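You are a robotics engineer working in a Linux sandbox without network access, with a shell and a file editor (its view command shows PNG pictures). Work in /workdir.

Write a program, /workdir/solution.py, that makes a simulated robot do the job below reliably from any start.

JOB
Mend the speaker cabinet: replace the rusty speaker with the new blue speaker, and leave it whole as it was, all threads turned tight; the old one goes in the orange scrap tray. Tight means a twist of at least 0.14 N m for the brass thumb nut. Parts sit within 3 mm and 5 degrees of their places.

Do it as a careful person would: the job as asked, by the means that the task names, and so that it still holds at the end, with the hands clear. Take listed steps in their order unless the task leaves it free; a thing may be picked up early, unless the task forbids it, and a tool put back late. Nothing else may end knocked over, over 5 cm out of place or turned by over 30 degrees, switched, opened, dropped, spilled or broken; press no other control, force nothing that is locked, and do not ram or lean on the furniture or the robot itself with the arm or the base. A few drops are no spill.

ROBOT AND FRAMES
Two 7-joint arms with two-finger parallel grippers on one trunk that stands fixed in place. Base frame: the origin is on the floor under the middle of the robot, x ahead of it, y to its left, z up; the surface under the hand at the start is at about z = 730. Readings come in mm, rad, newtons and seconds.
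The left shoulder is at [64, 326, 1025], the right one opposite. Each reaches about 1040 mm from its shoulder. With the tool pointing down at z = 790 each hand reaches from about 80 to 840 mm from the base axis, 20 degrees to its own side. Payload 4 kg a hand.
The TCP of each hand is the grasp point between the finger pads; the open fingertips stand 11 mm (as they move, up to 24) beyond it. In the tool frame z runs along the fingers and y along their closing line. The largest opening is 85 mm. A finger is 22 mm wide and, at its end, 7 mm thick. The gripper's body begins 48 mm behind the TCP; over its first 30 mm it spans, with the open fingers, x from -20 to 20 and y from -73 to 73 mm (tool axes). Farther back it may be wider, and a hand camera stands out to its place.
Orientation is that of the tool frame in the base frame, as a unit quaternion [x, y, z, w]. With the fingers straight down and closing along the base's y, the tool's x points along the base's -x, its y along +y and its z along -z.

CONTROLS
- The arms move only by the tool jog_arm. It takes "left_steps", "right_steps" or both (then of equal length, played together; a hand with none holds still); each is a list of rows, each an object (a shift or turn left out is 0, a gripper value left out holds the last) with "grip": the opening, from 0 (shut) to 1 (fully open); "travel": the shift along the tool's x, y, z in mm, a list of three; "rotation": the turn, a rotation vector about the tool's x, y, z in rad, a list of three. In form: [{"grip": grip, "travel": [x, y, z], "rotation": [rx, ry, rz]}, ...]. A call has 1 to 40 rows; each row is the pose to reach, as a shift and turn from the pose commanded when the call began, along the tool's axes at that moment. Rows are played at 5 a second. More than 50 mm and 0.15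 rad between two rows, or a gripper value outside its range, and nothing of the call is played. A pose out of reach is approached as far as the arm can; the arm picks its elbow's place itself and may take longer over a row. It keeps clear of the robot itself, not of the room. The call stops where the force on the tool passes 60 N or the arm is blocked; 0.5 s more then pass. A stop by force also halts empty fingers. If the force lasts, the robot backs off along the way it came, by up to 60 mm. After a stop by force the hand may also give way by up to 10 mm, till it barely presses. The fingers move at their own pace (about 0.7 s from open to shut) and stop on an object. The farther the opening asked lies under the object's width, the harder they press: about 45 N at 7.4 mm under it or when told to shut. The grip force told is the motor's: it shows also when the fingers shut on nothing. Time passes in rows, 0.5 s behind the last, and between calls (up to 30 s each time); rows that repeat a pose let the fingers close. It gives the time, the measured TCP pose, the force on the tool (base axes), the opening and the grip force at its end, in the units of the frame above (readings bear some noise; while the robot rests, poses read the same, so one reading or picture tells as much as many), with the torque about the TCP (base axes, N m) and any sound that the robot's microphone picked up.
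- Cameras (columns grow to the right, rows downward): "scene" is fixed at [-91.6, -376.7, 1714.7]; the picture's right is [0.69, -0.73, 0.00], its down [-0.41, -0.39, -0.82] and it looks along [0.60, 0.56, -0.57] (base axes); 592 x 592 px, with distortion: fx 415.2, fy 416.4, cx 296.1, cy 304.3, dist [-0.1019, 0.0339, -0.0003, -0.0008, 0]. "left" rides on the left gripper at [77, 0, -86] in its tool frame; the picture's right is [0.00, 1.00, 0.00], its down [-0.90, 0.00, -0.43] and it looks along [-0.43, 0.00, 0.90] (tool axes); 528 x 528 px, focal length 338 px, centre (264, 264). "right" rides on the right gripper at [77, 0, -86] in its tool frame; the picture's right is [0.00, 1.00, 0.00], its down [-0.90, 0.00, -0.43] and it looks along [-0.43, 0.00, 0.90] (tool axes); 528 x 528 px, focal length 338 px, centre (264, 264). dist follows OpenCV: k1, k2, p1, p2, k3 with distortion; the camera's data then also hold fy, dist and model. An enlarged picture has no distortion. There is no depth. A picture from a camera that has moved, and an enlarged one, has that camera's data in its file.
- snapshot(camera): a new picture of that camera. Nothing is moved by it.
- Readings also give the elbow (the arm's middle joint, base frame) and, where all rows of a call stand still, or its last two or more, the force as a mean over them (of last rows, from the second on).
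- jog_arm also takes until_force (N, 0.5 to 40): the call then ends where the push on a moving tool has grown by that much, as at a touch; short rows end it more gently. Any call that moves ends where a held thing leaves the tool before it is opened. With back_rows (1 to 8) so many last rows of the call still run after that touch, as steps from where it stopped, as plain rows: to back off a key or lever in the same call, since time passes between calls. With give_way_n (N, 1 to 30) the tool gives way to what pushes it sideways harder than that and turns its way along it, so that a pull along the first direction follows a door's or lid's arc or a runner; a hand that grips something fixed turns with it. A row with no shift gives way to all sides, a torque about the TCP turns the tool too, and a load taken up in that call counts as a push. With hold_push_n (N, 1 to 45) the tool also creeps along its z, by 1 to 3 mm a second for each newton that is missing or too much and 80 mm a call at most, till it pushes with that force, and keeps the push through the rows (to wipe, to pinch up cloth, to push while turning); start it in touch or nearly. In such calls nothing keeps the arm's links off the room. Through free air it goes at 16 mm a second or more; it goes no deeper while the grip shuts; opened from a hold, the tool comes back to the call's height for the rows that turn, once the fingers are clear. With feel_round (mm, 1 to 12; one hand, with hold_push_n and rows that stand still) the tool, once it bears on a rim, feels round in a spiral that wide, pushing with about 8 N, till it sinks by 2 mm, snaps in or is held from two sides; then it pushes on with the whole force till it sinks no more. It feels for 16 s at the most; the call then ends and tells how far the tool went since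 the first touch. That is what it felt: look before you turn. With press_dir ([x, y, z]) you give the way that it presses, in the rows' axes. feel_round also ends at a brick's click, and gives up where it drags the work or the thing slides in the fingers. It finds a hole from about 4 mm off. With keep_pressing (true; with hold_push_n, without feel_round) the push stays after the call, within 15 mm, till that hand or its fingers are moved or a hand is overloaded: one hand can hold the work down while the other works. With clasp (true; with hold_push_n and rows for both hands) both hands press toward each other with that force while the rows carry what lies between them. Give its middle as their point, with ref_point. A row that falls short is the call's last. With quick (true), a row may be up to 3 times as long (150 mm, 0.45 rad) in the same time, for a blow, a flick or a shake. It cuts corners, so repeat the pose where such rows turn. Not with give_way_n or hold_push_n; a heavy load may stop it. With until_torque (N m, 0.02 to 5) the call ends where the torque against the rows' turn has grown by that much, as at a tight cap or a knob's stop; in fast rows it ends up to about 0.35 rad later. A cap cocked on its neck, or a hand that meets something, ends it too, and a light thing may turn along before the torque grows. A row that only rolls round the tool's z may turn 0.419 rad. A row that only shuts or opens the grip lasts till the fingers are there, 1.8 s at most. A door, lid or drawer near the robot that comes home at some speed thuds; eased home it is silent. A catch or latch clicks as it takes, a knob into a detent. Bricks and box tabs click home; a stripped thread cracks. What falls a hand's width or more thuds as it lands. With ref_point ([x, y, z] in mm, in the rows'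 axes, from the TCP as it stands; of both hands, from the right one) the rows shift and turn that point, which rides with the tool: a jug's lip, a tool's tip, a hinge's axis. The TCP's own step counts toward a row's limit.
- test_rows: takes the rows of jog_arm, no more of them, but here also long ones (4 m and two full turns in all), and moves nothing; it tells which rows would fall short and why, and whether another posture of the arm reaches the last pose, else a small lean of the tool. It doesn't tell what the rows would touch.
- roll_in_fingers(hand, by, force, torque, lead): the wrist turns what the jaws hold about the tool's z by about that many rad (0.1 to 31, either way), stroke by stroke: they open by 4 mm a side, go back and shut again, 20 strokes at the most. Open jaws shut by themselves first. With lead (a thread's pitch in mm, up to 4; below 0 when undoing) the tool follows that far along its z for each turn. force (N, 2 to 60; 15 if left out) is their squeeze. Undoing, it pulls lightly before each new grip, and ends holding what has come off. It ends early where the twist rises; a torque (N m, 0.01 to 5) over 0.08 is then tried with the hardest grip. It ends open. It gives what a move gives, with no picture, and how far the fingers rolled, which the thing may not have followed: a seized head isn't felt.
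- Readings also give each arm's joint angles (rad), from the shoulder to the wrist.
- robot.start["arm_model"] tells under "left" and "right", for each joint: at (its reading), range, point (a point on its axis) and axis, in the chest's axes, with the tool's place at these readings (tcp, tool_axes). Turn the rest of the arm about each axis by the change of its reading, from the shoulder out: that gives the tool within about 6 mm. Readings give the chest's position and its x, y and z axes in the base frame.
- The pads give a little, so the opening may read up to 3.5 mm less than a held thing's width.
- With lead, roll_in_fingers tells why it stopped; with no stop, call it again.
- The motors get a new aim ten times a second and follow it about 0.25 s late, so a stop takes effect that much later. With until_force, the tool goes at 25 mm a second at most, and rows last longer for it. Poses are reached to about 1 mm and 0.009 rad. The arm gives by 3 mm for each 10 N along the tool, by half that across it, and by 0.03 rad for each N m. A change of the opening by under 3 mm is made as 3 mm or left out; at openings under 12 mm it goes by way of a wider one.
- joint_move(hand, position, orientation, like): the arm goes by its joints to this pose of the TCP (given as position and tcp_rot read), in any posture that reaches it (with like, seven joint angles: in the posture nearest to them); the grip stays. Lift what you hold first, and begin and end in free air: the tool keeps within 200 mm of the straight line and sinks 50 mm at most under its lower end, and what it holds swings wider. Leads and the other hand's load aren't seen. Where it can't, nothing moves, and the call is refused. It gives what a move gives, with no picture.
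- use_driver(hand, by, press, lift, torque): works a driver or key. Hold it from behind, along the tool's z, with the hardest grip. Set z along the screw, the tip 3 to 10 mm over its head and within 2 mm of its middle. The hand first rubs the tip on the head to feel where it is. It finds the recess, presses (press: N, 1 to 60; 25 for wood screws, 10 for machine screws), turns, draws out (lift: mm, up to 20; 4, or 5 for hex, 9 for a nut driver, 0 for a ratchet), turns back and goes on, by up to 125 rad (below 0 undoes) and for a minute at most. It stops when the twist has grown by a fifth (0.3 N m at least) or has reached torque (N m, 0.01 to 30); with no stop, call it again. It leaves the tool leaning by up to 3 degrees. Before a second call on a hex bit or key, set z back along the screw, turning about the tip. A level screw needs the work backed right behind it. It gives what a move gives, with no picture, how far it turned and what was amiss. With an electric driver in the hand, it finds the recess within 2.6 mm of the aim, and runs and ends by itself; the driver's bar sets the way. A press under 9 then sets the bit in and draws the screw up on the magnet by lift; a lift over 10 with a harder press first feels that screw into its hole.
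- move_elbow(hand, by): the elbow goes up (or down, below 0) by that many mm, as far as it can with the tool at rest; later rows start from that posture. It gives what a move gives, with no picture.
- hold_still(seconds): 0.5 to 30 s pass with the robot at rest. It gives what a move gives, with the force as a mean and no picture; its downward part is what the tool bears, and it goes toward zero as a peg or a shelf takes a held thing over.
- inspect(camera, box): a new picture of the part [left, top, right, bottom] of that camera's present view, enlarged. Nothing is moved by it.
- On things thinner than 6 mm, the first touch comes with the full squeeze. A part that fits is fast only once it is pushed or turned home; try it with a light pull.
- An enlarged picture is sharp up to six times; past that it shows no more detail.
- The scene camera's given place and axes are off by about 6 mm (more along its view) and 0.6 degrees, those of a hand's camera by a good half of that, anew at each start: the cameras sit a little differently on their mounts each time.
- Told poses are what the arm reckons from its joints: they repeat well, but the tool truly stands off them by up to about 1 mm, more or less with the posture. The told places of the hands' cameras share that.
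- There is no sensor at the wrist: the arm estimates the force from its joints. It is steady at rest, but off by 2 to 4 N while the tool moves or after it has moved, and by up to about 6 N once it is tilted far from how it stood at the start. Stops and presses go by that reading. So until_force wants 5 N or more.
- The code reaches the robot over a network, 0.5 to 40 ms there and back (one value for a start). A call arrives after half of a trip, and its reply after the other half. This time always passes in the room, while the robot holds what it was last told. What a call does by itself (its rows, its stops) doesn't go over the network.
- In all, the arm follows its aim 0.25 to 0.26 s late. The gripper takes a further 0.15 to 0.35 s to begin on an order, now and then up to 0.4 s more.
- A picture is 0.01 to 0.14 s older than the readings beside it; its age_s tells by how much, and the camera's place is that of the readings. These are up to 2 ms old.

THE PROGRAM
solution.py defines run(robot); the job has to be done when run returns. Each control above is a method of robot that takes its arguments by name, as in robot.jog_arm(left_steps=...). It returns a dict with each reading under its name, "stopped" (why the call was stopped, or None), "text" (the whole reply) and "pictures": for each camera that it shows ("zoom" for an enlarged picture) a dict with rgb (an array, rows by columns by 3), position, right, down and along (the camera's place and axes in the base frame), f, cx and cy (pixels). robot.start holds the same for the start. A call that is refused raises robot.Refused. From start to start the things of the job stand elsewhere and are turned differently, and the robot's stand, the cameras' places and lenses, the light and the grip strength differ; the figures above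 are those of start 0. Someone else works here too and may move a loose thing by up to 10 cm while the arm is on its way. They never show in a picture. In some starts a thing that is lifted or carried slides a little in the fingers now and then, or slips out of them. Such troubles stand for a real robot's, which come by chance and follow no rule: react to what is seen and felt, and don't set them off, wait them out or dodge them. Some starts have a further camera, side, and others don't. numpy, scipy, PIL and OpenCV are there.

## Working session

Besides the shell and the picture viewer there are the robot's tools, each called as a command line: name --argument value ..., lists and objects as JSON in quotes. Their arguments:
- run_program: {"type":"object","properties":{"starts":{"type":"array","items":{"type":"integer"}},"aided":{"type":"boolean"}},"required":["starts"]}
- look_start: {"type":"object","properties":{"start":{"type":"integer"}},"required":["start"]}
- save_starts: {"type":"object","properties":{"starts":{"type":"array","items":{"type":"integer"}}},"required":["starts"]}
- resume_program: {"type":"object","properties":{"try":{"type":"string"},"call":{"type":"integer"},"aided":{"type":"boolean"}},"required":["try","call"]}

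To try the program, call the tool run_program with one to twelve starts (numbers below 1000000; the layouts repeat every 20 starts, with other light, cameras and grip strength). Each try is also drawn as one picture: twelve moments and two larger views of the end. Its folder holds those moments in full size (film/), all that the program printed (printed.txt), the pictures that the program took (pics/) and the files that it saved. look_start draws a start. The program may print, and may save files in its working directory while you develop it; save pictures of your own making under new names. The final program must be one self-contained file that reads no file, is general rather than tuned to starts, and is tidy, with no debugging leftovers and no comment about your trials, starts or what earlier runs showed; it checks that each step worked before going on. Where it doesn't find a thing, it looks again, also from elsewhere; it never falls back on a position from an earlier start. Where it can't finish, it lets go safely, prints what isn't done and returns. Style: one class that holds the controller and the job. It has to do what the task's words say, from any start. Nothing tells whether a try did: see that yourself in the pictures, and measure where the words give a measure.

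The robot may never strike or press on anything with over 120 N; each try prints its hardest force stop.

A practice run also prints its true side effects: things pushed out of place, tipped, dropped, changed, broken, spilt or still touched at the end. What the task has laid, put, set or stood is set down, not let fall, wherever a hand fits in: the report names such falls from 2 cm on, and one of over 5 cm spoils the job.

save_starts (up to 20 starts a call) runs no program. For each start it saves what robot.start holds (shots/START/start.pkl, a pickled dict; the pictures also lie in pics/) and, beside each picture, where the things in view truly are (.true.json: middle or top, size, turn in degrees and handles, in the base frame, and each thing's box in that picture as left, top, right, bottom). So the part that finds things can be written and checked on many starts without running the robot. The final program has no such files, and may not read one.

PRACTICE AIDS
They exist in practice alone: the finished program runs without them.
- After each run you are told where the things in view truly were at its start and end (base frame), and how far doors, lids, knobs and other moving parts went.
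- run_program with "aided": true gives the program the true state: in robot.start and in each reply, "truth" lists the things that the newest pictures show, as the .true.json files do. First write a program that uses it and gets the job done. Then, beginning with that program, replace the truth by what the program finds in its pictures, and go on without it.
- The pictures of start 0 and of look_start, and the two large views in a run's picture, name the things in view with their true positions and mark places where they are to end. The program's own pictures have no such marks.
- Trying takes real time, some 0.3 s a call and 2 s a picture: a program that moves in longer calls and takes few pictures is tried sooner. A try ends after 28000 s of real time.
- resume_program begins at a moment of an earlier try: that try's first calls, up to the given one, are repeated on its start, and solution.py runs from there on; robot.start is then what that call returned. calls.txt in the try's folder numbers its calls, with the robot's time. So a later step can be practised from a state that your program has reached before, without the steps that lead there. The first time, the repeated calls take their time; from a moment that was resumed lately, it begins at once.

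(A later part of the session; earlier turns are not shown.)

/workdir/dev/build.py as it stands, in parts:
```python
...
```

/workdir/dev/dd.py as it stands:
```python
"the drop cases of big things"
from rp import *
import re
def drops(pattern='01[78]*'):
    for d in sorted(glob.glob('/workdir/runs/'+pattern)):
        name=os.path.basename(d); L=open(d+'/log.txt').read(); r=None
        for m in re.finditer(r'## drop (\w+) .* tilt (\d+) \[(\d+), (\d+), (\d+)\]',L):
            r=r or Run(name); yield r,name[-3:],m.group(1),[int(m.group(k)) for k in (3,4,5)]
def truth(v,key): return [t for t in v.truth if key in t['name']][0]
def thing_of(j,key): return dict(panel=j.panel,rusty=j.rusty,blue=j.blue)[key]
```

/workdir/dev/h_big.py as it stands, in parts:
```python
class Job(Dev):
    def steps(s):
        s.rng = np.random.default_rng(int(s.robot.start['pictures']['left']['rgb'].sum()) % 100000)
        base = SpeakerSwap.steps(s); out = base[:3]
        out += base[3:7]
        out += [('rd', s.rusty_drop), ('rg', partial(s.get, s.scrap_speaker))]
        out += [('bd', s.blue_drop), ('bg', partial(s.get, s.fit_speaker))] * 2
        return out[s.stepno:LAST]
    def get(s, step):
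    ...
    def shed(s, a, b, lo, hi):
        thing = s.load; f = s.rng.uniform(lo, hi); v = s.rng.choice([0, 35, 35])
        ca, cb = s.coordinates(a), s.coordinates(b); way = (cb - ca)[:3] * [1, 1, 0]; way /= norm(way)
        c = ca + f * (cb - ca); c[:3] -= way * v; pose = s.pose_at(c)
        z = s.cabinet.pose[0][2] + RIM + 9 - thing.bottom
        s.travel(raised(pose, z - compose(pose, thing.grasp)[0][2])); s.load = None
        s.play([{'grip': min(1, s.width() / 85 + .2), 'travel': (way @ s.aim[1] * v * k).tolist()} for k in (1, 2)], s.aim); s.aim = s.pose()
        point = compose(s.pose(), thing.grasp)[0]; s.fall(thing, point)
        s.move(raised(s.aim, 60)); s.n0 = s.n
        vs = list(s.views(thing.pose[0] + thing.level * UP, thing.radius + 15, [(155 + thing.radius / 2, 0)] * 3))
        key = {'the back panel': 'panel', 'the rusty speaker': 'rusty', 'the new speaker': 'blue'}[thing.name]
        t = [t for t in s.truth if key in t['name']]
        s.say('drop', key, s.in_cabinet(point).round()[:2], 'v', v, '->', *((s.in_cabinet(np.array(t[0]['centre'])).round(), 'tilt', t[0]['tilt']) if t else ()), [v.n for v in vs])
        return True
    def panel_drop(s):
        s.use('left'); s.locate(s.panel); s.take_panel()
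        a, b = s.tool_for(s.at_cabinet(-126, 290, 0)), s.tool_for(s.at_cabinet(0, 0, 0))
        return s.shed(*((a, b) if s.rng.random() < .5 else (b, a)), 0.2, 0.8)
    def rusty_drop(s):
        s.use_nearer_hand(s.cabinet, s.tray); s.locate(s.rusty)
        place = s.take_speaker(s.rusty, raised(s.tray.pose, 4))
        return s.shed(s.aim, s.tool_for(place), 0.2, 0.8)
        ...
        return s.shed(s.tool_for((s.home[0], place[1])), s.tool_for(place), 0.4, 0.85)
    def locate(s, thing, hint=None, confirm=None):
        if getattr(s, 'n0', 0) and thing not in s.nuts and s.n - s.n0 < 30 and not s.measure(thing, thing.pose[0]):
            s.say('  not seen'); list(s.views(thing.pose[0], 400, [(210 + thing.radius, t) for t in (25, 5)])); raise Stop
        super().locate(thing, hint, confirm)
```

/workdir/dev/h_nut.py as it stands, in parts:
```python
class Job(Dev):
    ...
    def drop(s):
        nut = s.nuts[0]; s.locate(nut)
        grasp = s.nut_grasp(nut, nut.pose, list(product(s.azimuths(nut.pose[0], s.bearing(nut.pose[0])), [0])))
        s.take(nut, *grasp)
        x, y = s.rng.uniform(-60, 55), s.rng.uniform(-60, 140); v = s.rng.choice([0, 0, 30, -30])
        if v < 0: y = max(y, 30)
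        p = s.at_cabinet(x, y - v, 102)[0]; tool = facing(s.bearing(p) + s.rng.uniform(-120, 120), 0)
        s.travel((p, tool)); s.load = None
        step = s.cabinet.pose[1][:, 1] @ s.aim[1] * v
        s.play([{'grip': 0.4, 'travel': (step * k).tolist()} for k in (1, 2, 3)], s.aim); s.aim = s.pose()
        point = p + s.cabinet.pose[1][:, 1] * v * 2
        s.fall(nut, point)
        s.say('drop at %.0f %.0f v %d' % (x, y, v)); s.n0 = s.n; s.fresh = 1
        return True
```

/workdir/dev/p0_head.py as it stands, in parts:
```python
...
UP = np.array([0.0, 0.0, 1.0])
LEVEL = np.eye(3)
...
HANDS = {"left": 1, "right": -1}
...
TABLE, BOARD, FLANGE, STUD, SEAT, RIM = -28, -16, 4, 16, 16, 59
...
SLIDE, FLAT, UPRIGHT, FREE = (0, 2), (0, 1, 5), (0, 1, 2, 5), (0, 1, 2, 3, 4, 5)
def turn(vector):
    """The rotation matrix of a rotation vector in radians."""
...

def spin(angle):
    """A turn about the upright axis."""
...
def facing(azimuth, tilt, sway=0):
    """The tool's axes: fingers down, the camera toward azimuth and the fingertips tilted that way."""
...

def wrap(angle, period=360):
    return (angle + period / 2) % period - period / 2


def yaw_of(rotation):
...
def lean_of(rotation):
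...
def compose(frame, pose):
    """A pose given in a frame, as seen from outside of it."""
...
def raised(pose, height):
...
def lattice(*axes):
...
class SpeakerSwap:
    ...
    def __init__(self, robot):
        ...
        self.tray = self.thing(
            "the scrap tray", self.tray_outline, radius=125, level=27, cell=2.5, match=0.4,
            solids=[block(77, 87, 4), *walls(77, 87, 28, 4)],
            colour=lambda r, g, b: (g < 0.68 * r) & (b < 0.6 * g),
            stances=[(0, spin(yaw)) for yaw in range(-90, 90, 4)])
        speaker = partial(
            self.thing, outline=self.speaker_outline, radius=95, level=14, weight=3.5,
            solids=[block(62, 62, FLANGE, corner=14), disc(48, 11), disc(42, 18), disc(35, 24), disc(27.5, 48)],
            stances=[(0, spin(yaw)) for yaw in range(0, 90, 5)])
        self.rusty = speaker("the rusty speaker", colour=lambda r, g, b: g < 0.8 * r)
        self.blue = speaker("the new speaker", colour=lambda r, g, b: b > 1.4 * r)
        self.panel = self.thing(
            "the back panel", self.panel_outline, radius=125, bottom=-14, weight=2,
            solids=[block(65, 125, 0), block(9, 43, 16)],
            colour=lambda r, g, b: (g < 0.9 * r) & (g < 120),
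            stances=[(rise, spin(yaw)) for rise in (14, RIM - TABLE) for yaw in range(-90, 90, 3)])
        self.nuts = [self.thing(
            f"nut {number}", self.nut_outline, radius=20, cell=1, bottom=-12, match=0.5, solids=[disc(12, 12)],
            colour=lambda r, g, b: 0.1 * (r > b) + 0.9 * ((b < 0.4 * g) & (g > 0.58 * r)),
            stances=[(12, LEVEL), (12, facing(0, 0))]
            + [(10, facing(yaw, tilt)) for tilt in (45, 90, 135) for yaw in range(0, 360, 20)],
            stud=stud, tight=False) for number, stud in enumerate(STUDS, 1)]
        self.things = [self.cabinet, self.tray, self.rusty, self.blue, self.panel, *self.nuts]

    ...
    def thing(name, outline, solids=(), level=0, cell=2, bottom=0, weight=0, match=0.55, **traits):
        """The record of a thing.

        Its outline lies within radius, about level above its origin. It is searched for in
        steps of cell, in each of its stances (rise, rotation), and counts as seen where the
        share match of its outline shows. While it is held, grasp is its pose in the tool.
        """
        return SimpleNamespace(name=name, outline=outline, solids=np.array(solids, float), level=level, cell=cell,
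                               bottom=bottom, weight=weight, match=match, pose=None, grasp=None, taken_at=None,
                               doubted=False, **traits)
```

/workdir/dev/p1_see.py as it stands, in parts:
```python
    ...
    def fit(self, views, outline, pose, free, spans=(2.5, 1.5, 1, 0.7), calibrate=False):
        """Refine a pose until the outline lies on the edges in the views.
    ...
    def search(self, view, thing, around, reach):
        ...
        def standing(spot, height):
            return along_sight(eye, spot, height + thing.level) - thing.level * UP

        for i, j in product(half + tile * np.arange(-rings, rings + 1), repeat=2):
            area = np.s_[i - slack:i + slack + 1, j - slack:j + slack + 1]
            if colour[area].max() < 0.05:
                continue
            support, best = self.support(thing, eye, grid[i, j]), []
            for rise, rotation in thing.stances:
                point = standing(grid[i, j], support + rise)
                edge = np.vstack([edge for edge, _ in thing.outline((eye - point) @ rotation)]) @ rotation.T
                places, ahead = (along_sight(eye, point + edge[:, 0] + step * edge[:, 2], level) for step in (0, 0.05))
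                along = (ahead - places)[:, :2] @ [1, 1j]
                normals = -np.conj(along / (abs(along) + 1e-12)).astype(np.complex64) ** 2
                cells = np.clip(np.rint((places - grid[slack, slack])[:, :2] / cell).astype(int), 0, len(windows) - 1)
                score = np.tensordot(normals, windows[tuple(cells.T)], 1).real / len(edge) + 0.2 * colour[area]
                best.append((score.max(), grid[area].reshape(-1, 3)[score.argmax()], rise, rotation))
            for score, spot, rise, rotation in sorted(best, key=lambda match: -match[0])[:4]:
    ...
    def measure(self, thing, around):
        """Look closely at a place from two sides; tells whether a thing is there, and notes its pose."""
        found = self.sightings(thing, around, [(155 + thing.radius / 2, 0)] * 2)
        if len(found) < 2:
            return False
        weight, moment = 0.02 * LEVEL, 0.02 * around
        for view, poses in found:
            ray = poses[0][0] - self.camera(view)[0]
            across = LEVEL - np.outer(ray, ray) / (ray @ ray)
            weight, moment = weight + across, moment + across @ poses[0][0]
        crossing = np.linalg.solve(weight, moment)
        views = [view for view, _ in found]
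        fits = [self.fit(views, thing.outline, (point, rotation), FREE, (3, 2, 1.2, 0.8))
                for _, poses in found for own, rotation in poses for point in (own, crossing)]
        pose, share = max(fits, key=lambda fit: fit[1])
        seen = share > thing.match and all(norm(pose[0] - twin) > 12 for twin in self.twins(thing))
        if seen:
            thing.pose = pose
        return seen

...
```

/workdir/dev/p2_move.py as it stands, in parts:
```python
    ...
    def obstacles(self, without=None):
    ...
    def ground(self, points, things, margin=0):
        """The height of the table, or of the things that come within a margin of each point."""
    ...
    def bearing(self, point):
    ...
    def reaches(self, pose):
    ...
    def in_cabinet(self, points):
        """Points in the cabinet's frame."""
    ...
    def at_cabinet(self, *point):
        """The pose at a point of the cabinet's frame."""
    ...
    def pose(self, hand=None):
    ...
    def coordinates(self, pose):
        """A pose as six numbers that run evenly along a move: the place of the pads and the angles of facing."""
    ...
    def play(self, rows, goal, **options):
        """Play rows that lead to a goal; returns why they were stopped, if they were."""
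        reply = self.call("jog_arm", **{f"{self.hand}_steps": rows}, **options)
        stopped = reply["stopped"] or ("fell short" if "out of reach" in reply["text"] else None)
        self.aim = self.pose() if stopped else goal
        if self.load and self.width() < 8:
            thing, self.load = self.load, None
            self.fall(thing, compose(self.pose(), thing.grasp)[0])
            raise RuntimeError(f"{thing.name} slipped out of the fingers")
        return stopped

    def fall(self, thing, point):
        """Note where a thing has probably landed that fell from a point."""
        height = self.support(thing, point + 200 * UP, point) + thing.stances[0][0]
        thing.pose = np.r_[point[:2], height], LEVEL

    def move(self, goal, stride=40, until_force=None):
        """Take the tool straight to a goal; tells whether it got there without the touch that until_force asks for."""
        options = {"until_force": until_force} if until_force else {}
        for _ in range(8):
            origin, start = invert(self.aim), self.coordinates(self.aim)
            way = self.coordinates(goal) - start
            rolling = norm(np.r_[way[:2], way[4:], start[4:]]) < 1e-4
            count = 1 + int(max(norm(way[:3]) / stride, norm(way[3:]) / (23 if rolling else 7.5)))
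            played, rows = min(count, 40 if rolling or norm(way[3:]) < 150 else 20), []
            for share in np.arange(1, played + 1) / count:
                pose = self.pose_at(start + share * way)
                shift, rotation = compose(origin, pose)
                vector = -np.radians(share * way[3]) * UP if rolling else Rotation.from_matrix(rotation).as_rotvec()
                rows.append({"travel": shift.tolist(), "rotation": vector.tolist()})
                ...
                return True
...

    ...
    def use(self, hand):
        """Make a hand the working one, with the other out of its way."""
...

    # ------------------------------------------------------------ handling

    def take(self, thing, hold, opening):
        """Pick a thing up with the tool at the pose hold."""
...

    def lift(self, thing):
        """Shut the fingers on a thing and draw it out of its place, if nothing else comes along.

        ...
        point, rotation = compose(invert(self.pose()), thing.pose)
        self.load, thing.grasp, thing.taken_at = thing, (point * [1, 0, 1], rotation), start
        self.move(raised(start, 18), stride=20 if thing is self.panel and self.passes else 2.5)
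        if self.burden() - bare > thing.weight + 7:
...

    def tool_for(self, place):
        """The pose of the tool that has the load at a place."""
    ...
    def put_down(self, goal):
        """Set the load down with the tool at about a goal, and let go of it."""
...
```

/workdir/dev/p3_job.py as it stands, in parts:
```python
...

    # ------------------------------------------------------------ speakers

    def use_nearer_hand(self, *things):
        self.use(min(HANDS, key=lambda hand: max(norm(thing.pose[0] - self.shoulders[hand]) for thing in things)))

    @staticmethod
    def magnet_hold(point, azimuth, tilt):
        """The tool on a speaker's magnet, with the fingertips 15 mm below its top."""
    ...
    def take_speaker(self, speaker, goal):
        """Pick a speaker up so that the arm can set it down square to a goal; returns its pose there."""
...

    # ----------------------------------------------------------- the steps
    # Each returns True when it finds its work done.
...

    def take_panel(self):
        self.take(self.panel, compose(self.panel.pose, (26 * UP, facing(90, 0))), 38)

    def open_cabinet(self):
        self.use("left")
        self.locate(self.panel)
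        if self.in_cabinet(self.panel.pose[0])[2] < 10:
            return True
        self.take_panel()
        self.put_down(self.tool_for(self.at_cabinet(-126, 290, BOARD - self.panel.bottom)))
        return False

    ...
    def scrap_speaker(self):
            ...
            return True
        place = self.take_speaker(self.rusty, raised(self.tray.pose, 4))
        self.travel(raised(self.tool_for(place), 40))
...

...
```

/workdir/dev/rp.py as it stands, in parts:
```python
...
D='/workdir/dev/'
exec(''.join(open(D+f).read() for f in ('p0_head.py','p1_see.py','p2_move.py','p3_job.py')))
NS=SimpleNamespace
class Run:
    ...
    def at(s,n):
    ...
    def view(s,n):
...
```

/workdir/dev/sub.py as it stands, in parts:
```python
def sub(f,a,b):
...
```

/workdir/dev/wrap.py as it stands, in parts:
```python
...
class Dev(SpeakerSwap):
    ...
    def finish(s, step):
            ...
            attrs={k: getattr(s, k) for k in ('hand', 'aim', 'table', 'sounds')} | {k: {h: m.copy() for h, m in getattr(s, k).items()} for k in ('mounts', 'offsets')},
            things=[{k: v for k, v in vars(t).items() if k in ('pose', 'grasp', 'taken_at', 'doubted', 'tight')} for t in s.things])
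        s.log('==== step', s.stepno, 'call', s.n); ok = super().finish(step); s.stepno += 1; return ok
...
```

```bash
cd /workdir/dev; python3 - <<'E'
from sub import sub
sub('p0_head.py','''def wrap(angle''','''def top_hold(height, azimuth, tilt):
    """The tool over the origin, with its fingertips reaching down to about a height."""
    tool = facing(azimuth, tilt)
    return (height - 10 * tool[2, 2] + 11 * tool[2, 0]) * UP - 10 * tool[:, 2], tool


def wrap(angle''')
sub('p0_head.py','''            stances=[(0, spin(yaw)) for yaw in range(0, 90, 5)])
''','''            stances=[(0, spin(yaw)) for yaw in range(0, 90, 5)], turns=(0, 90, 180, 270), opening=80,
            holds=[top_hold(33, azimuth, tilt) for azimuth in range(0, 360, 10) for tilt in (0, 15, 25, 35, 45)])
''')
sub('p0_head.py','''radius=125, bottom=-14, weight=2,
''','''radius=125, bottom=-14, weight=2, match=0.45,
''')
sub('p0_head.py','''            stances=[(rise, spin(yaw)) for rise in (14, RIM - TABLE) for yaw in range(-90, 90, 3)])
''','''            stances=[(rise, spin(yaw)) for rise in (14, RIM - TABLE) for yaw in range(-90, 90, 3)], turns=[0],
            opening=38, holds=[top_hold(6, azimuth, tilt) for azimuth in (90, -90) for tilt in (0, 15)])
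''')
sub('p0_head.py','''        steps of cell, in each of its stances (rise, rotation), and counts as seen where the
        share match of its outline shows. While it is held, grasp is its pose in the tool.
''','''        steps of cell, in each of its stances (rise, rotation) and, after a fall, its tumbles.
        It counts as seen where the share match of its outline shows. Its holds are poses of
        the tool in its own frame. While it is held, grasp is its pose in the tool.
''')
sub('p0_head.py','''doubted=False, **traits)''','''tumbles=[], doubted=False, **traits)''')
sub('p1_see.py','''            for rise, rotation in thing.stances:
''','''            for rise, rotation in thing.stances + thing.tumbles:
''')
sub('p1_see.py','''        fits = [self.fit(views, thing.outline, (point, rotation), FREE, (3, 2, 1.2, 0.8))
''','''        spans = (12, 9, 6, 4) * bool(thing.tumbles) + (3, 2, 1.2, 0.8)
        fits = [self.fit(views, thing.outline, (point, rotation), FREE, spans)
''')
s=open('p2_move.py').read()
a=s.index('    def fall('); b=s.index('    def move(')
s=s[:a]+'''    def fall(self, thing, pose):
        """Note how a thing may lie that fell from a pose: on the highest ground near by, or leaning on that."""
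        point, yaw, rise = pose[0], yaw_of(pose[1]), thing.stances[0][0]
        thing.pose = np.r_[point[:2], self.ground(point, self.obstacles(thing), thing.radius - 20) + rise], spin(yaw)
        if thing.weight:
            leans = [lean for lean in lattice(range(-48, 49, 12), range(-48, 49, 12), [0]) if norm(lean) < 52]
            thing.tumbles = [(rise + height, turn(np.radians(lean)) @ spin(yaw + twist))
                             for height, lean, twist in product((0, 20, 40, 60), leans, range(-14, 15, 7))]

'''+s[b:]
open('p2_move.py','w').write(s)
sub('p2_move.py','self.fall(thing, compose(self.pose(), thing.grasp)[0])','self.fall(thing, compose(self.pose(), thing.grasp))')
sub('p2_move.py','''        self.load, thing.grasp, thing.taken_at = thing, (point * [1, 0, 1], rotation), start
''','''        self.load, thing.grasp, thing.taken_at, thing.tumbles = thing, (point * [1, 0, 1], rotation), start, []
''')
sub('p2_move.py','''    def lift(self, thing):''','''    def fetch(self, thing, goal):
        """Pick a large thing up by the handiest hold with which it can be set down at a goal; returns its pose there."""
        options = []
        for hold, twist in product(thing.holds, thing.turns):
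            place = goal[0], goal[1] @ spin(twist)
            ends = compose(thing.pose, hold), compose(place, hold)
            if all(self.reaches(raised(end, 70)) for end in ends):
                roll = max(abs(self.coordinates(end)[3] - self.bearing(end[0])) for end in ends)
                options.append((roll + 6 * abs(self.coordinates(ends[0])[5]) - 15 * lean_of(hold[1]), ends[0], place))
        for _, hold, place in sorted(options, key=lambda option: option[0]):
            if self.fits(hold, thing.opening, 3, thing):
                self.take(thing, hold, thing.opening)
                return place
        raise RuntimeError(f"{thing.name} is out of reach")

    def lift(self, thing):''')
s=open('p3_job.py').read()
a=s.index('    # ------------------------------------------------------------ speakers'); b=s.index('    # ----------------------------------------------------------- the steps')
s=s[:a]+s[b:]
open('p3_job.py','w').write(s)
sub('p2_move.py','''    # ------------------------------------------------------------ handling
''','''    def use_nearer_hand(self, *things):
        self.use(min(HANDS, key=lambda hand: max(norm(thing.pose[0] - self.shoulders[hand]) for thing in things)))

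    # ------------------------------------------------------------ handling
''')
sub('p3_job.py','''    def take_panel(self):
        self.take(self.panel, compose(self.panel.pose, (26 * UP, facing(90, 0))), 38)

''','')
sub('p3_job.py','''        if self.in_cabinet(self.panel.pose[0])[2] < 10:
            return True
        self.take_panel()
        self.put_down(self.tool_for(self.at_cabinet(-126, 290, BOARD - self.panel.bottom)))
''','''        if self.in_cabinet(self.panel.pose[0])[2] < 10 and lean_of(self.panel.pose[1]) < 5:
            return True
        place = self.fetch(self.panel, self.at_cabinet(-126, 290, BOARD - self.panel.bottom))
        self.put_down(self.tool_for(place))
''')
sub('p3_job.py','''        self.take_panel()
        self.sounds, place = "", self.at_cabinet(0, 0, RIM + 1)
''','''        place = self.fetch(self.panel, self.at_cabinet(0, 0, RIM + 1))
        self.sounds = ""
''')
s=open('p3_job.py').read().replace('self.take_speaker(','self.fetch('); open('p3_job.py','w').write(s)
sub('h_nut.py','s.fall(nut, point)','s.fall(nut, (point, LEVEL))')
for f in ('h_big.py','h_pan.py'):
    s=open(f).read().replace('s.take_speaker(','s.fetch(').replace('s.take_panel()','s.fetch(s.panel, s.at_cabinet(0, 0, RIM))').replace('s.fall(thing, point)','s.fall(thing, compose(s.pose(), thing.grasp))')
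    s=s[:s.index('    def locate(')]
    s=s.replace("thing.radius / 2, 0)] * 3))","thing.radius / 2, 0)] * 1))")
    open(f,'w').write(s)
sub('wrap.py',"('pose', 'grasp', 'taken_at', 'doubted', 'tight')","('pose', 'grasp', 'taken_at', 'doubted', 'tight', 'tumbles')")
E
python3 - <<'E'
import os; os.chdir('/workdir/dev')
from dd import *
# dry run of fetch on the measured drop poses and on the plain layouts
for r,name,key,ns in drops():
    j=r.at(ns[0]); th=thing_of(j,key); vs=[r.view(n) for n in ns[:2]]; T=truth(vs[0],key)
    j.fall(th,(np.array(T['centre'])+[8,-8,20],LEVEL)); j.views=lambda *a: iter(vs); ok=j.measure(th,np.array(T['centre'])+[8,-8,-20])
    got=[]; j.take=lambda t,h,o: got.append(h)
    goal=j.at_cabinet(0,0,RIM) if key=='panel' else raised(j.tray.pose,4)
    if key!='panel': j.hand=min(HANDS,key=lambda h:max(norm(t.pose[0]-j.shoulders[h]) for t in (j.cabinet,j.tray)))
    try: pl=j.fetch(th,goal); print(name,key[0],ok,T['tilt'],j.hand[0],j.coordinates(got[0])[3:].round(),end=' | ')
    except RuntimeError as e: print(name,ok,e)
E
```

```text
220 p True 21 l [-89.  21.   0.] | 221 p True 21 l [-91.  21.   0.] | 223 p True 4 l [-91.   1.  -4.] | 225 p True 21 l [ 91. -21.  -0.] | 227 p True 4 l [-89.   1.  -4.] | 227 p True 28 l [-94.  28.  -0.] | 234 p True 24 l [-87.  24.  -1.] | 240 r True 18 l [-92.  18.   0.] | 241 r True 17 l [-90.  33.   0.] | 242 r True 48 l [-69. -12.  15.] | 243 r True 12 l [-1.  3. -0.] | 244 r False 4 l [-40.  15.   0.] | 245 r True 16 l [-88.  16.  -1.] | 247 r True 17 r [ 90. -17.  -0.] | 250 r True 17 l [-91.  17.  -0.] | 254 r True 12 r [-6.  3.  0.] | 256 r True 11 r [-1.  4. -0.] | 
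```

```bash
cd /workdir/dev; python3 - <<'E'
s=open('h_big.py').read()
s=s.replace("out += base[3:7]","out += [('pd', s.panel_drop), ('pg', partial(s.get, s.open_cabinet))] * 2 + base[3:7]")
s=s.replace("        return out[s.stepno","        out += [('pd', s.panel_drop), ('pg', partial(s.get, s.close_cabinet))]\n        return out[s.stepno")
open('h_big.py','w').write(s)
E
python3 build.py hooks=h_big.py
```

```text
1314 lines
```

run_program --starts '[260,265,267,274,261,263,276,262]' --aided true

```text
start 260: the program ran to its end; ended at 2077 s after 1212 calls; force stops 0; side effects: none; picture: runs/019_start260/film.png
truly, at the start (base frame, mm): new blue speaker middle [736.0, -125.0, 766.0], turned -8.0 degrees; brass thumb nut middle [632.0, 239.0, 774.0], turned -90.0 degrees; brass thumb nut middle [632.0, 141.0, 774.0], turned -90.0 degrees; brown back panel middle [681.0, 190.0, 818.0], turned -90.0 degrees; rusty speaker middle [681.0, 190.0, 782.0], turned -90.0 degrees; cab scrap top [568.0, -120.0, 746.0], turned -90.0 degrees; orange scrap tray middle [568.0, -120.0, 756.0], turned -90.0 degrees; cream speaker cabinet middle [670.0, 190.0, 779.0], turned -90.0 degrees; speaker cabinet work board middle [646.0, 190.0, 744.0], turned -90.0 degrees
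truly, at the end (base frame, mm): new blue speaker middle [605.0, -96.0, 766.0], turned -33.0 degrees; brass thumb nut middle [691.0, 526.0, 754.0], turned 68.0 degrees; brass thumb nut middle [691.0, 375.0, 754.0], turned 75.0 degrees; brown back panel middle [556.0, 479.0, 757.0], turned -90.0 degrees; rusty speaker middle [675.0, -30.0, 767.0], turned 88.0 degrees; cab scrap top [529.0, -271.0, 743.0], turned -118.0 degrees; cream speaker cabinet middle [671.0, 190.0, 779.0], turned -90.0 degrees; speaker cabinet work board middle [647.0, 189.0, 744.0], turned -90.0 degrees
Setback: the back panel slipped out of the fingers.
216 drop panel [-77. 178.] v 35 -> [-55. 157.  49.] tilt 28 [146]
  ok after 1 passes 32 calls
Setback: the back panel slipped out of the fingers.
314 drop panel [-82. 190.] v 35 -> [-94. 208.  36.] tilt 21 [216]
  ok after 1 passes 34 calls
980 drop rusty [ -45. -125.] v 0 -> [ -42. -209.   19.] tilt 127 [513]
  ok after 1 passes 71 calls
Setback: the new speaker slipped out of the fingers.
1272 drop blue [ -69. -205.] v 0 -> [ -76. -285.    7.] tilt 0 [701]
Setback: the hand met something on its way down.
Setback: the hand met something on its way down.
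Setback: the hand met something on its way down.
Setback: the hand met something on its way down.
Setback: the hand met something on its way down.
Setback: the hand met something on its way down.
Setback: the hand met something on its way down.
Setback: the hand met something on its way down.
Setback: the hand met something on its way down.
Setback: the hand met something on its way down.
Setback: the hand met something on its way down.
Setback: the hand met something on its way down.
Setback: the hand met something on its way down.
Setback: the hand met something on its way down.
Setback: the hand met something on its way down.
Setback: the hand met something on its way down.
Setback: the hand met something on its way down.
Setback: the hand met something on its way down.
Setback: the hand met something on its way down.
Setback: the hand met something on its way down.
Not done: bg; bd; bg; pd; pg.
t 2077.4

start 265: the program ran to its end; ended at 1197 s after 677 calls; force stops 0; side effects: none; picture: runs/019_start265/film.png
truly, at the start (base frame, mm): new blue speaker middle [737.0, 25.0, 766.0], turned 99.0 degrees; brass thumb nut middle [632.0, 289.0, 774.0], turned -90.0 degrees; brass thumb nut middle [632.0, 191.0, 774.0], turned -90.0 degrees; brown back panel middle [681.0, 240.0, 818.0], turned -90.0 degrees; rusty speaker middle [681.0, 240.0, 782.0], turned -90.0 degrees; cab scrap top [568.0, -70.0, 746.0], turned -90.0 degrees; orange scrap tray middle [568.0, -70.0, 756.0], turned -90.0 degrees; cream speaker cabinet middle [670.0, 240.0, 779.0], turned -90.0 degrees; speaker cabinet work board middle [646.0, 240.0, 744.0], turned -90.0 degrees
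truly, at the end (base frame, mm): new blue speaker middle [683.0, 239.0, 782.0], turned 90.0 degrees; brass thumb nut middle [693.0, 575.0, 754.0], turned 92.0 degrees; brass thumb nut middle [693.0, 474.0, 754.0], turned 74.0 degrees; brass thumb nut middle [692.0, 424.0, 754.0], turned 80.0 degrees; brass thumb nut middle [694.0, 524.0, 754.0], turned 88.0 degrees; brown back panel middle [682.0, 239.0, 818.0], turned -90.0 degrees; rusty speaker middle [568.0, -85.0, 770.0], turned -90.0 degrees; cab scrap top [568.0, -71.0, 746.0], turned -90.0 degrees; cream speaker cabinet middle [671.0, 239.0, 779.0], turned -90.0 degrees; speaker cabinet work board middle [646.0, 239.0, 744.0], turned -90.0 degrees; orange scrap tray middle [568.0, -71.0, 756.0], turned -90.0 degrees
177 drop panel [-63. 146.] v 0 -> [-64. 159.  48.] tilt 28 [123]
  ok after 1 passes 34 calls
250 drop panel [-54. 124.] v 35 -> [-39.  95.  64.] tilt 4 [175]
  ok after 1 passes 33 calls
910 drop rusty [ -81. -229.] v 0 -> [ -86. -185.   24.] tilt 18 [472]
  ok after 1 passes 51 calls
1003 drop blue [ 15. -58.] v 0 -> [ 14. -51.  34.] tilt 11 [540]
  ok after 1 passes 34 calls
1075 drop blue [ 14. -55.] v 0 -> [ 11. -51.  34.] tilt 11 [592]
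  ok after 1 passes 34 calls
1151 drop panel [-26.  60.] v 35 -> [-34.  81.  63.] tilt 4 [644]
  ok after 1 passes 36 calls
The cabinet is mended.
t 1196.8

start 267: the program ran to its end; ended at 1395 s after 772 calls; force stops 0; side effects: none; picture: runs/019_start267/film.png
truly, at the start (base frame, mm): new blue speaker middle [760.0, -193.0, 766.0], turned 170.0 degrees; brass thumb nut middle [632.0, 139.0, 774.0], turned -90.0 degrees; brass thumb nut middle [632.0, 41.0, 774.0], turned -90.0 degrees; brown back panel middle [681.0, 90.0, 818.0], turned -90.0 degrees; rusty speaker middle [681.0, 90.0, 782.0], turned -90.0 degrees; cab scrap top [568.0, -220.0, 746.0], turned -90.0 degrees; orange scrap tray middle [568.0, -220.0, 756.0], turned -90.0 degrees; cream speaker cabinet middle [670.0, 90.0, 779.0], turned -90.0 degrees; speaker cabinet work board middle [646.0, 90.0, 744.0], turned -90.0 degrees
truly, at the end (base frame, mm): new blue speaker middle [682.0, 90.0, 782.0], turned 180.0 degrees; brass thumb nut middle [693.0, 424.0, 754.0], turned 80.0 degrees; brass thumb nut middle [692.0, 324.0, 754.0], turned 81.0 degrees; brass thumb nut middle [692.0, 274.0, 754.0], turned 67.0 degrees; brass thumb nut middle [693.0, 374.0, 754.0], turned 0.0 degrees; brown back panel middle [681.0, 90.0, 818.0], turned -90.0 degrees; rusty speaker middle [569.0, -221.0, 770.0], turned 180.0 degrees; cab scrap top [568.0, -220.0, 746.0], turned -90.0 degrees; cream speaker cabinet middle [670.0, 90.0, 779.0], turned -90.0 degrees; speaker cabinet work board middle [646.0, 90.0, 744.0], turned -90.0 degrees; purple jack plug middle [840.0, 372.0, 736.0], turned -180.0 degrees
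187 drop panel [-85. 196.] v 35 -> [-83. 184.  42.] tilt 23 [124]
  ok after 1 passes 34 calls
260 drop panel [-62. 141.] v 35 -> [-65. 164.  47.] tilt 27 [176]
  ok after 1 passes 33 calls
1029 drop rusty [-35. -95.] v 0 -> [-22. -14.  34.] tilt 10 [532]
  ok after 1 passes 61 calls
1148 drop blue [ 17. -61.] v 0 -> [ 16. -48.  35.] tilt 11 [610]
  ok after 1 passes 38 calls
1229 drop blue [-36. -69.] v 35 -> [ -22. -117.   80.] tilt 3 [666]
  ok after 1 passes 52 calls
1340 drop panel [-89. 205.] v 35 -> [-83. 188.  41.] tilt 22 [736]
  ok after 1 passes 39 calls
The cabinet is mended.
t 1394.6

start 274: the program ran to its end; ended at 1358 s after 766 calls; force stops 0; side effects: none; picture: runs/019_start274/film.png
truly, at the start (base frame, mm): new blue speaker middle [736.0, -200.0, 766.0], turned -90.0 degrees; brass thumb nut middle [632.0, 89.0, 774.0], turned -90.0 degrees; brass thumb nut middle [632.0, -9.0, 774.0], turned -90.0 degrees; brown back panel middle [681.0, 40.0, 818.0], turned -90.0 degrees; rusty speaker middle [681.0, 40.0, 782.0], turned -90.0 degrees; cab scrap top [568.0, -270.0, 746.0], turned -90.0 degrees; cream speaker cabinet middle [670.0, 40.0, 779.0], turned -90.0 degrees; speaker cabinet work board middle [646.0, 40.0, 744.0], turned -90.0 degrees; orange scrap tray middle [568.0, -270.0, 756.0], turned -90.0 degrees
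truly, at the end (base frame, mm): new blue speaker middle [681.0, 40.0, 782.0], turned -90.0 degrees; brass thumb nut middle [692.0, 376.0, 754.0], turned 76.0 degrees; brass thumb nut middle [692.0, 275.0, 754.0], turned 77.0 degrees; brass thumb nut middle [692.0, 226.0, 754.0], turned 88.0 degrees; brass thumb nut middle [693.0, 324.0, 754.0], turned 24.0 degrees; brown back panel middle [681.0, 40.0, 818.0], turned -90.0 degrees; rusty speaker middle [569.0, -274.0, 770.0], turned 180.0 degrees; cream speaker cabinet middle [670.0, 40.0, 779.0], turned -90.0 degrees; speaker cabinet work board middle [646.0, 40.0, 744.0], turned -90.0 degrees; purple jack plug middle [840.0, 322.0, 736.0], turned -180.0 degrees
184 drop panel [-48. 111.] v 35 -> [-66. 161.  48.] tilt 27 [124]
  ok after 1 passes 34 calls
256 drop panel [-60. 135.] v 35 -> [-72. 164.  47.] tilt 27 [176]
  ok after 1 passes 34 calls
1004 drop rusty [ -72. -198.] v 0 -> [ -70. -188.   26.] tilt 16 [526]
  ok after 1 passes 52 calls
1104 drop blue [ 18. -73.] v 35 -> [ 16. -41.  35.] tilt 11 [596]
  ok after 1 passes 38 calls
1182 drop blue [-25. -96.] v 0 -> [-14. -17.  35.] tilt 11 [652]
  ok after 1 passes 44 calls
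Setback: the back panel is no longer where it was.
1306 drop panel [-52. 119.] v 0 -> [-52. 121.  65.] tilt 4 [731]
  ok after 1 passes 38 calls
The cabinet is mended.
t 1358.4

start 261: the program ran to its end; ended at 1266 s after 709 calls; force stops 0; side effects: none; picture: runs/019_start261/film.png
truly, at the start (base frame, mm): new blue speaker middle [813.0, -154.0, 766.0], turned -92.0 degrees; brass thumb nut middle [632.0, 189.0, 774.0], turned -90.0 degrees; brass thumb nut middle [632.0, 91.0, 774.0], turned -90.0 degrees; brown back panel middle [681.0, 140.0, 818.0], turned -90.0 degrees; rusty speaker middle [681.0, 140.0, 782.0], turned -90.0 degrees; cab scrap top [568.0, -170.0, 746.0], turned -90.0 degrees; orange scrap tray middle [568.0, -170.0, 756.0], turned -90.0 degrees; cream speaker cabinet middle [670.0, 140.0, 779.0], turned -90.0 degrees; speaker cabinet work board middle [646.0, 140.0, 744.0], turned -90.0 degrees
truly, at the end (base frame, mm): new blue speaker middle [681.0, 140.0, 782.0], turned 0.0 degrees; brass thumb nut middle [690.0, 474.0, 754.0], turned 84.0 degrees; brass thumb nut middle [690.0, 375.0, 754.0], turned 85.0 degrees; brass thumb nut middle [690.0, 326.0, 754.0], turned 71.0 degrees; brass thumb nut middle [690.0, 424.0, 754.0], turned 81.0 degrees; brown back panel middle [681.0, 140.0, 818.0], turned -90.0 degrees; rusty speaker middle [568.0, -171.0, 770.0], turned -90.0 degrees; cab scrap top [568.0, -170.0, 746.0], turned -90.0 degrees; cream speaker cabinet middle [670.0, 140.0, 779.0], turned -90.0 degrees; speaker cabinet work board middle [646.0, 140.0, 744.0], turned -90.0 degrees
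177 drop panel [-73. 168.] v 35 -> [-65. 164.  47.] tilt 27 [122]
  ok after 1 passes 33 calls
252 drop panel [-17.  38.] v 35 -> [-36.  83.  65.] tilt 4 [174]
  ok after 1 passes 32 calls
920 drop rusty [ -81. -221.] v 0 -> [ -81. -185.   25.] tilt 18 [476]
  ok after 1 passes 51 calls
Setback: the new speaker slipped out of the fingers.
1058 drop blue [ 26. -57.] v 35 -> [ 34. -83.  80.] tilt 4 [566]
  ok after 1 passes 36 calls
1134 drop blue [ -9. -49.] v 35 -> [ 18. -79.  59.] tilt 45 [620]
  ok after 1 passes 36 calls
1212 drop panel [-67. 154.] v 0 -> [-66. 162.  48.] tilt 27 [674]
  ok after 1 passes 38 calls
The cabinet is mended.
t 1265.8

start 263: the program ran to its end; ended at 1451 s after 859 calls; force stops 0; side effects: none; picture: runs/019_start263/film.png
truly, at the start (base frame, mm): new blue speaker middle [744.0, -159.0, 766.0], turned 48.0 degrees; brass thumb nut middle [632.0, 189.0, 774.0], turned -90.0 degrees; brass thumb nut middle [632.0, 91.0, 774.0], turned -90.0 degrees; brown back panel middle [681.0, 140.0, 818.0], turned -90.0 degrees; rusty speaker middle [681.0, 140.0, 782.0], turned -90.0 degrees; cab scrap top [568.0, -170.0, 746.0], turned -90.0 degrees; orange scrap tray middle [568.0, -170.0, 756.0], turned -90.0 degrees; cream speaker cabinet middle [670.0, 140.0, 779.0], turned -90.0 degrees; speaker cabinet work board middle [646.0, 140.0, 744.0], turned -90.0 degrees
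truly, at the end (base frame, mm): new blue speaker middle [744.0, -159.0, 766.0], turned 49.0 degrees; brass thumb nut middle [694.0, 476.0, 754.0], turned 85.0 degrees; brass thumb nut middle [693.0, 375.0, 754.0], turned 86.0 degrees; brass thumb nut middle [693.0, 324.0, 754.0], turned 72.0 degrees; brass thumb nut middle [693.0, 426.0, 754.0], turned 81.0 degrees; brown back panel middle [557.0, 431.0, 757.0], turned -90.0 degrees; rusty speaker middle [567.0, -115.0, 766.0], turned -13.0 degrees; cab scrap top [549.0, -239.0, 746.0], turned -103.0 degrees; cream speaker cabinet middle [670.0, 140.0, 779.0], turned -90.0 degrees; speaker cabinet work board middle [646.0, 140.0, 744.0], turned -90.0 degrees
183 drop panel [-55. 128.] v 35 -> [-78. 186.  39.] tilt 23 [123]
  ok after 1 passes 44 calls
285 drop panel [-36.  82.] v 35 -> [-43. 101.  63.] tilt 4 [186]
  ok after 1 passes 32 calls
952 drop rusty [ -54. -150.] v 35 -> [ -55. -260.    6.] tilt 180 [482]
Setback: the fingers missed the rusty speaker.
Setback: the rusty speaker is no longer where it was.
Setback: the rusty speaker has shifted in the fingers.
Setback: the rusty speaker is nowhere to be seen.
Setback: the rusty speaker is nowhere to be seen.
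Not done: rg; bd; bg; bd; bg; pd; pg.
t 1450.7

start 276: the program ran to its end; ended at 3147 s after 1615 calls; force stops 0; side effects: none; picture: runs/019_start276/film.png
truly, at the start (base frame, mm): new blue speaker middle [749.0, -189.0, 766.0], turned 26.0 degrees; brass thumb nut middle [632.0, 139.0, 774.0], turned -90.0 degrees; brass thumb nut middle [632.0, 41.0, 774.0], turned -90.0 degrees; brown back panel middle [681.0, 90.0, 818.0], turned -90.0 degrees; rusty speaker middle [681.0, 90.0, 782.0], turned -90.0 degrees; cab scrap top [568.0, -220.0, 746.0], turned -90.0 degrees; orange scrap tray middle [568.0, -220.0, 756.0], turned -90.0 degrees; cream speaker cabinet middle [670.0, 90.0, 779.0], turned -90.0 degrees; speaker cabinet work board middle [646.0, 90.0, 744.0], turned -90.0 degrees; black power plug middle [840.0, -179.0, 736.0], turned 0.0 degrees
truly, at the end (base frame, mm): new blue speaker middle [749.0, -189.0, 766.0], turned 25.0 degrees; brass thumb nut middle [691.0, 424.0, 754.0], turned 78.0 degrees; brass thumb nut middle [691.0, 275.0, 754.0], turned 65.0 degrees; brown back panel middle [556.0, 381.0, 757.0], turned -90.0 degrees; rusty speaker middle [505.0, -179.0, 766.0], turned 61.0 degrees; cab scrap top [500.0, -303.0, 746.0], turned -89.0 degrees; orange scrap tray middle [500.0, -303.0, 756.0], turned -89.0 degrees; cream speaker cabinet middle [670.0, 91.0, 779.0], turned -90.0 degrees; speaker cabinet work board middle [646.0, 90.0, 744.0], turned -90.0 degrees; black power lead middle [861.0, -291.0, 733.0]
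181 drop panel [-89. 206.] v 0 -> [-92. 204.  36.] tilt 21 [123]
  ok after 1 passes 36 calls
260 drop panel [-102.  236.] v 35 -> [-101.  208.   36.] tilt 21 [178]
  ok after 1 passes 33 calls
1014 drop rusty [ -46. -127.] v 0 -> [ -58. -264.    7.] tilt 180 [511]
Setback: the rusty speaker is no longer where it was.
Setback: the fingers missed the rusty speaker.
Setback: the fingers missed the rusty speaker.
Setback: the fingers missed the rusty speaker.
Setback: the rusty speaker is no longer where it was.
Setback: the fingers missed the rusty speaker.
Setback: the fingers missed the rusty speaker.
Setback: the fingers missed the rusty speaker.
Setback: the fingers missed the rusty speaker.
Setback: the rusty speaker is nowhere to be seen.
Setback: the scrap tray is no longer where it was.
Setback: the rusty speaker is nowhere to be seen.
Not done: rg; bd; bg; bd; bg; pd; pg.
t 3146.6

start 262: the program ran to its end; ended at 1288 s after 698 calls; force stops 0; side effects: none; picture: runs/019_start262/film.png
truly, at the start (base frame, mm): new blue speaker middle [800.0, -152.0, 766.0], turned 5.0 degrees; brass thumb nut middle [632.0, 189.0, 774.0], turned -90.0 degrees; brass thumb nut middle [632.0, 91.0, 774.0], turned -90.0 degrees; brown back panel middle [681.0, 140.0, 818.0], turned -90.0 degrees; rusty speaker middle [681.0, 140.0, 782.0], turned -90.0 degrees; cab scrap top [568.0, -170.0, 746.0], turned -90.0 degrees; orange scrap tray middle [568.0, -170.0, 756.0], turned -90.0 degrees; cream speaker cabinet middle [670.0, 140.0, 779.0], turned -90.0 degrees; speaker cabinet work board middle [646.0, 140.0, 744.0], turned -90.0 degrees
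truly, at the end (base frame, mm): new blue speaker middle [683.0, 138.0, 782.0], turned 0.0 degrees; brass thumb nut middle [693.0, 474.0, 754.0], turned 83.0 degrees; brass thumb nut middle [691.0, 325.0, 754.0], turned 71.0 degrees; brown back panel middle [682.0, 139.0, 818.0], turned -90.0 degrees; rusty speaker middle [568.0, -172.0, 770.0], turned -90.0 degrees; cab scrap top [569.0, -172.0, 746.0], turned -90.0 degrees; cream speaker cabinet middle [671.0, 139.0, 779.0], turned -90.0 degrees; speaker cabinet work board middle [646.0, 140.0, 744.0], turned -90.0 degrees
185 drop panel [-54. 124.] v 35 -> [-47. 109.  64.] tilt 4 [123]
  ok after 1 passes 32 calls
262 drop panel [-37.  87.] v 35 -> [-47. 109.  64.] tilt 4 [174]
  ok after 1 passes 32 calls
936 drop rusty [ -75. -210.] v 0 -> [ -86. -185.   24.] tilt 18 [468]
  ok after 1 passes 50 calls
1040 drop blue [ 33. -80.] v 35 -> [  48. -120.   81.] tilt 4 [538]
  ok after 1 passes 52 calls
1150 drop blue [ -5. -45.] v 35 -> [ 18. -36.  35.] tilt 12 [608]
  ok after 1 passes 36 calls
1231 drop panel [-59. 135.] v 0 -> [-62. 159.  48.] tilt 28 [662]
  ok after 1 passes 39 calls
The cabinet is mended.
t 1287.8
```

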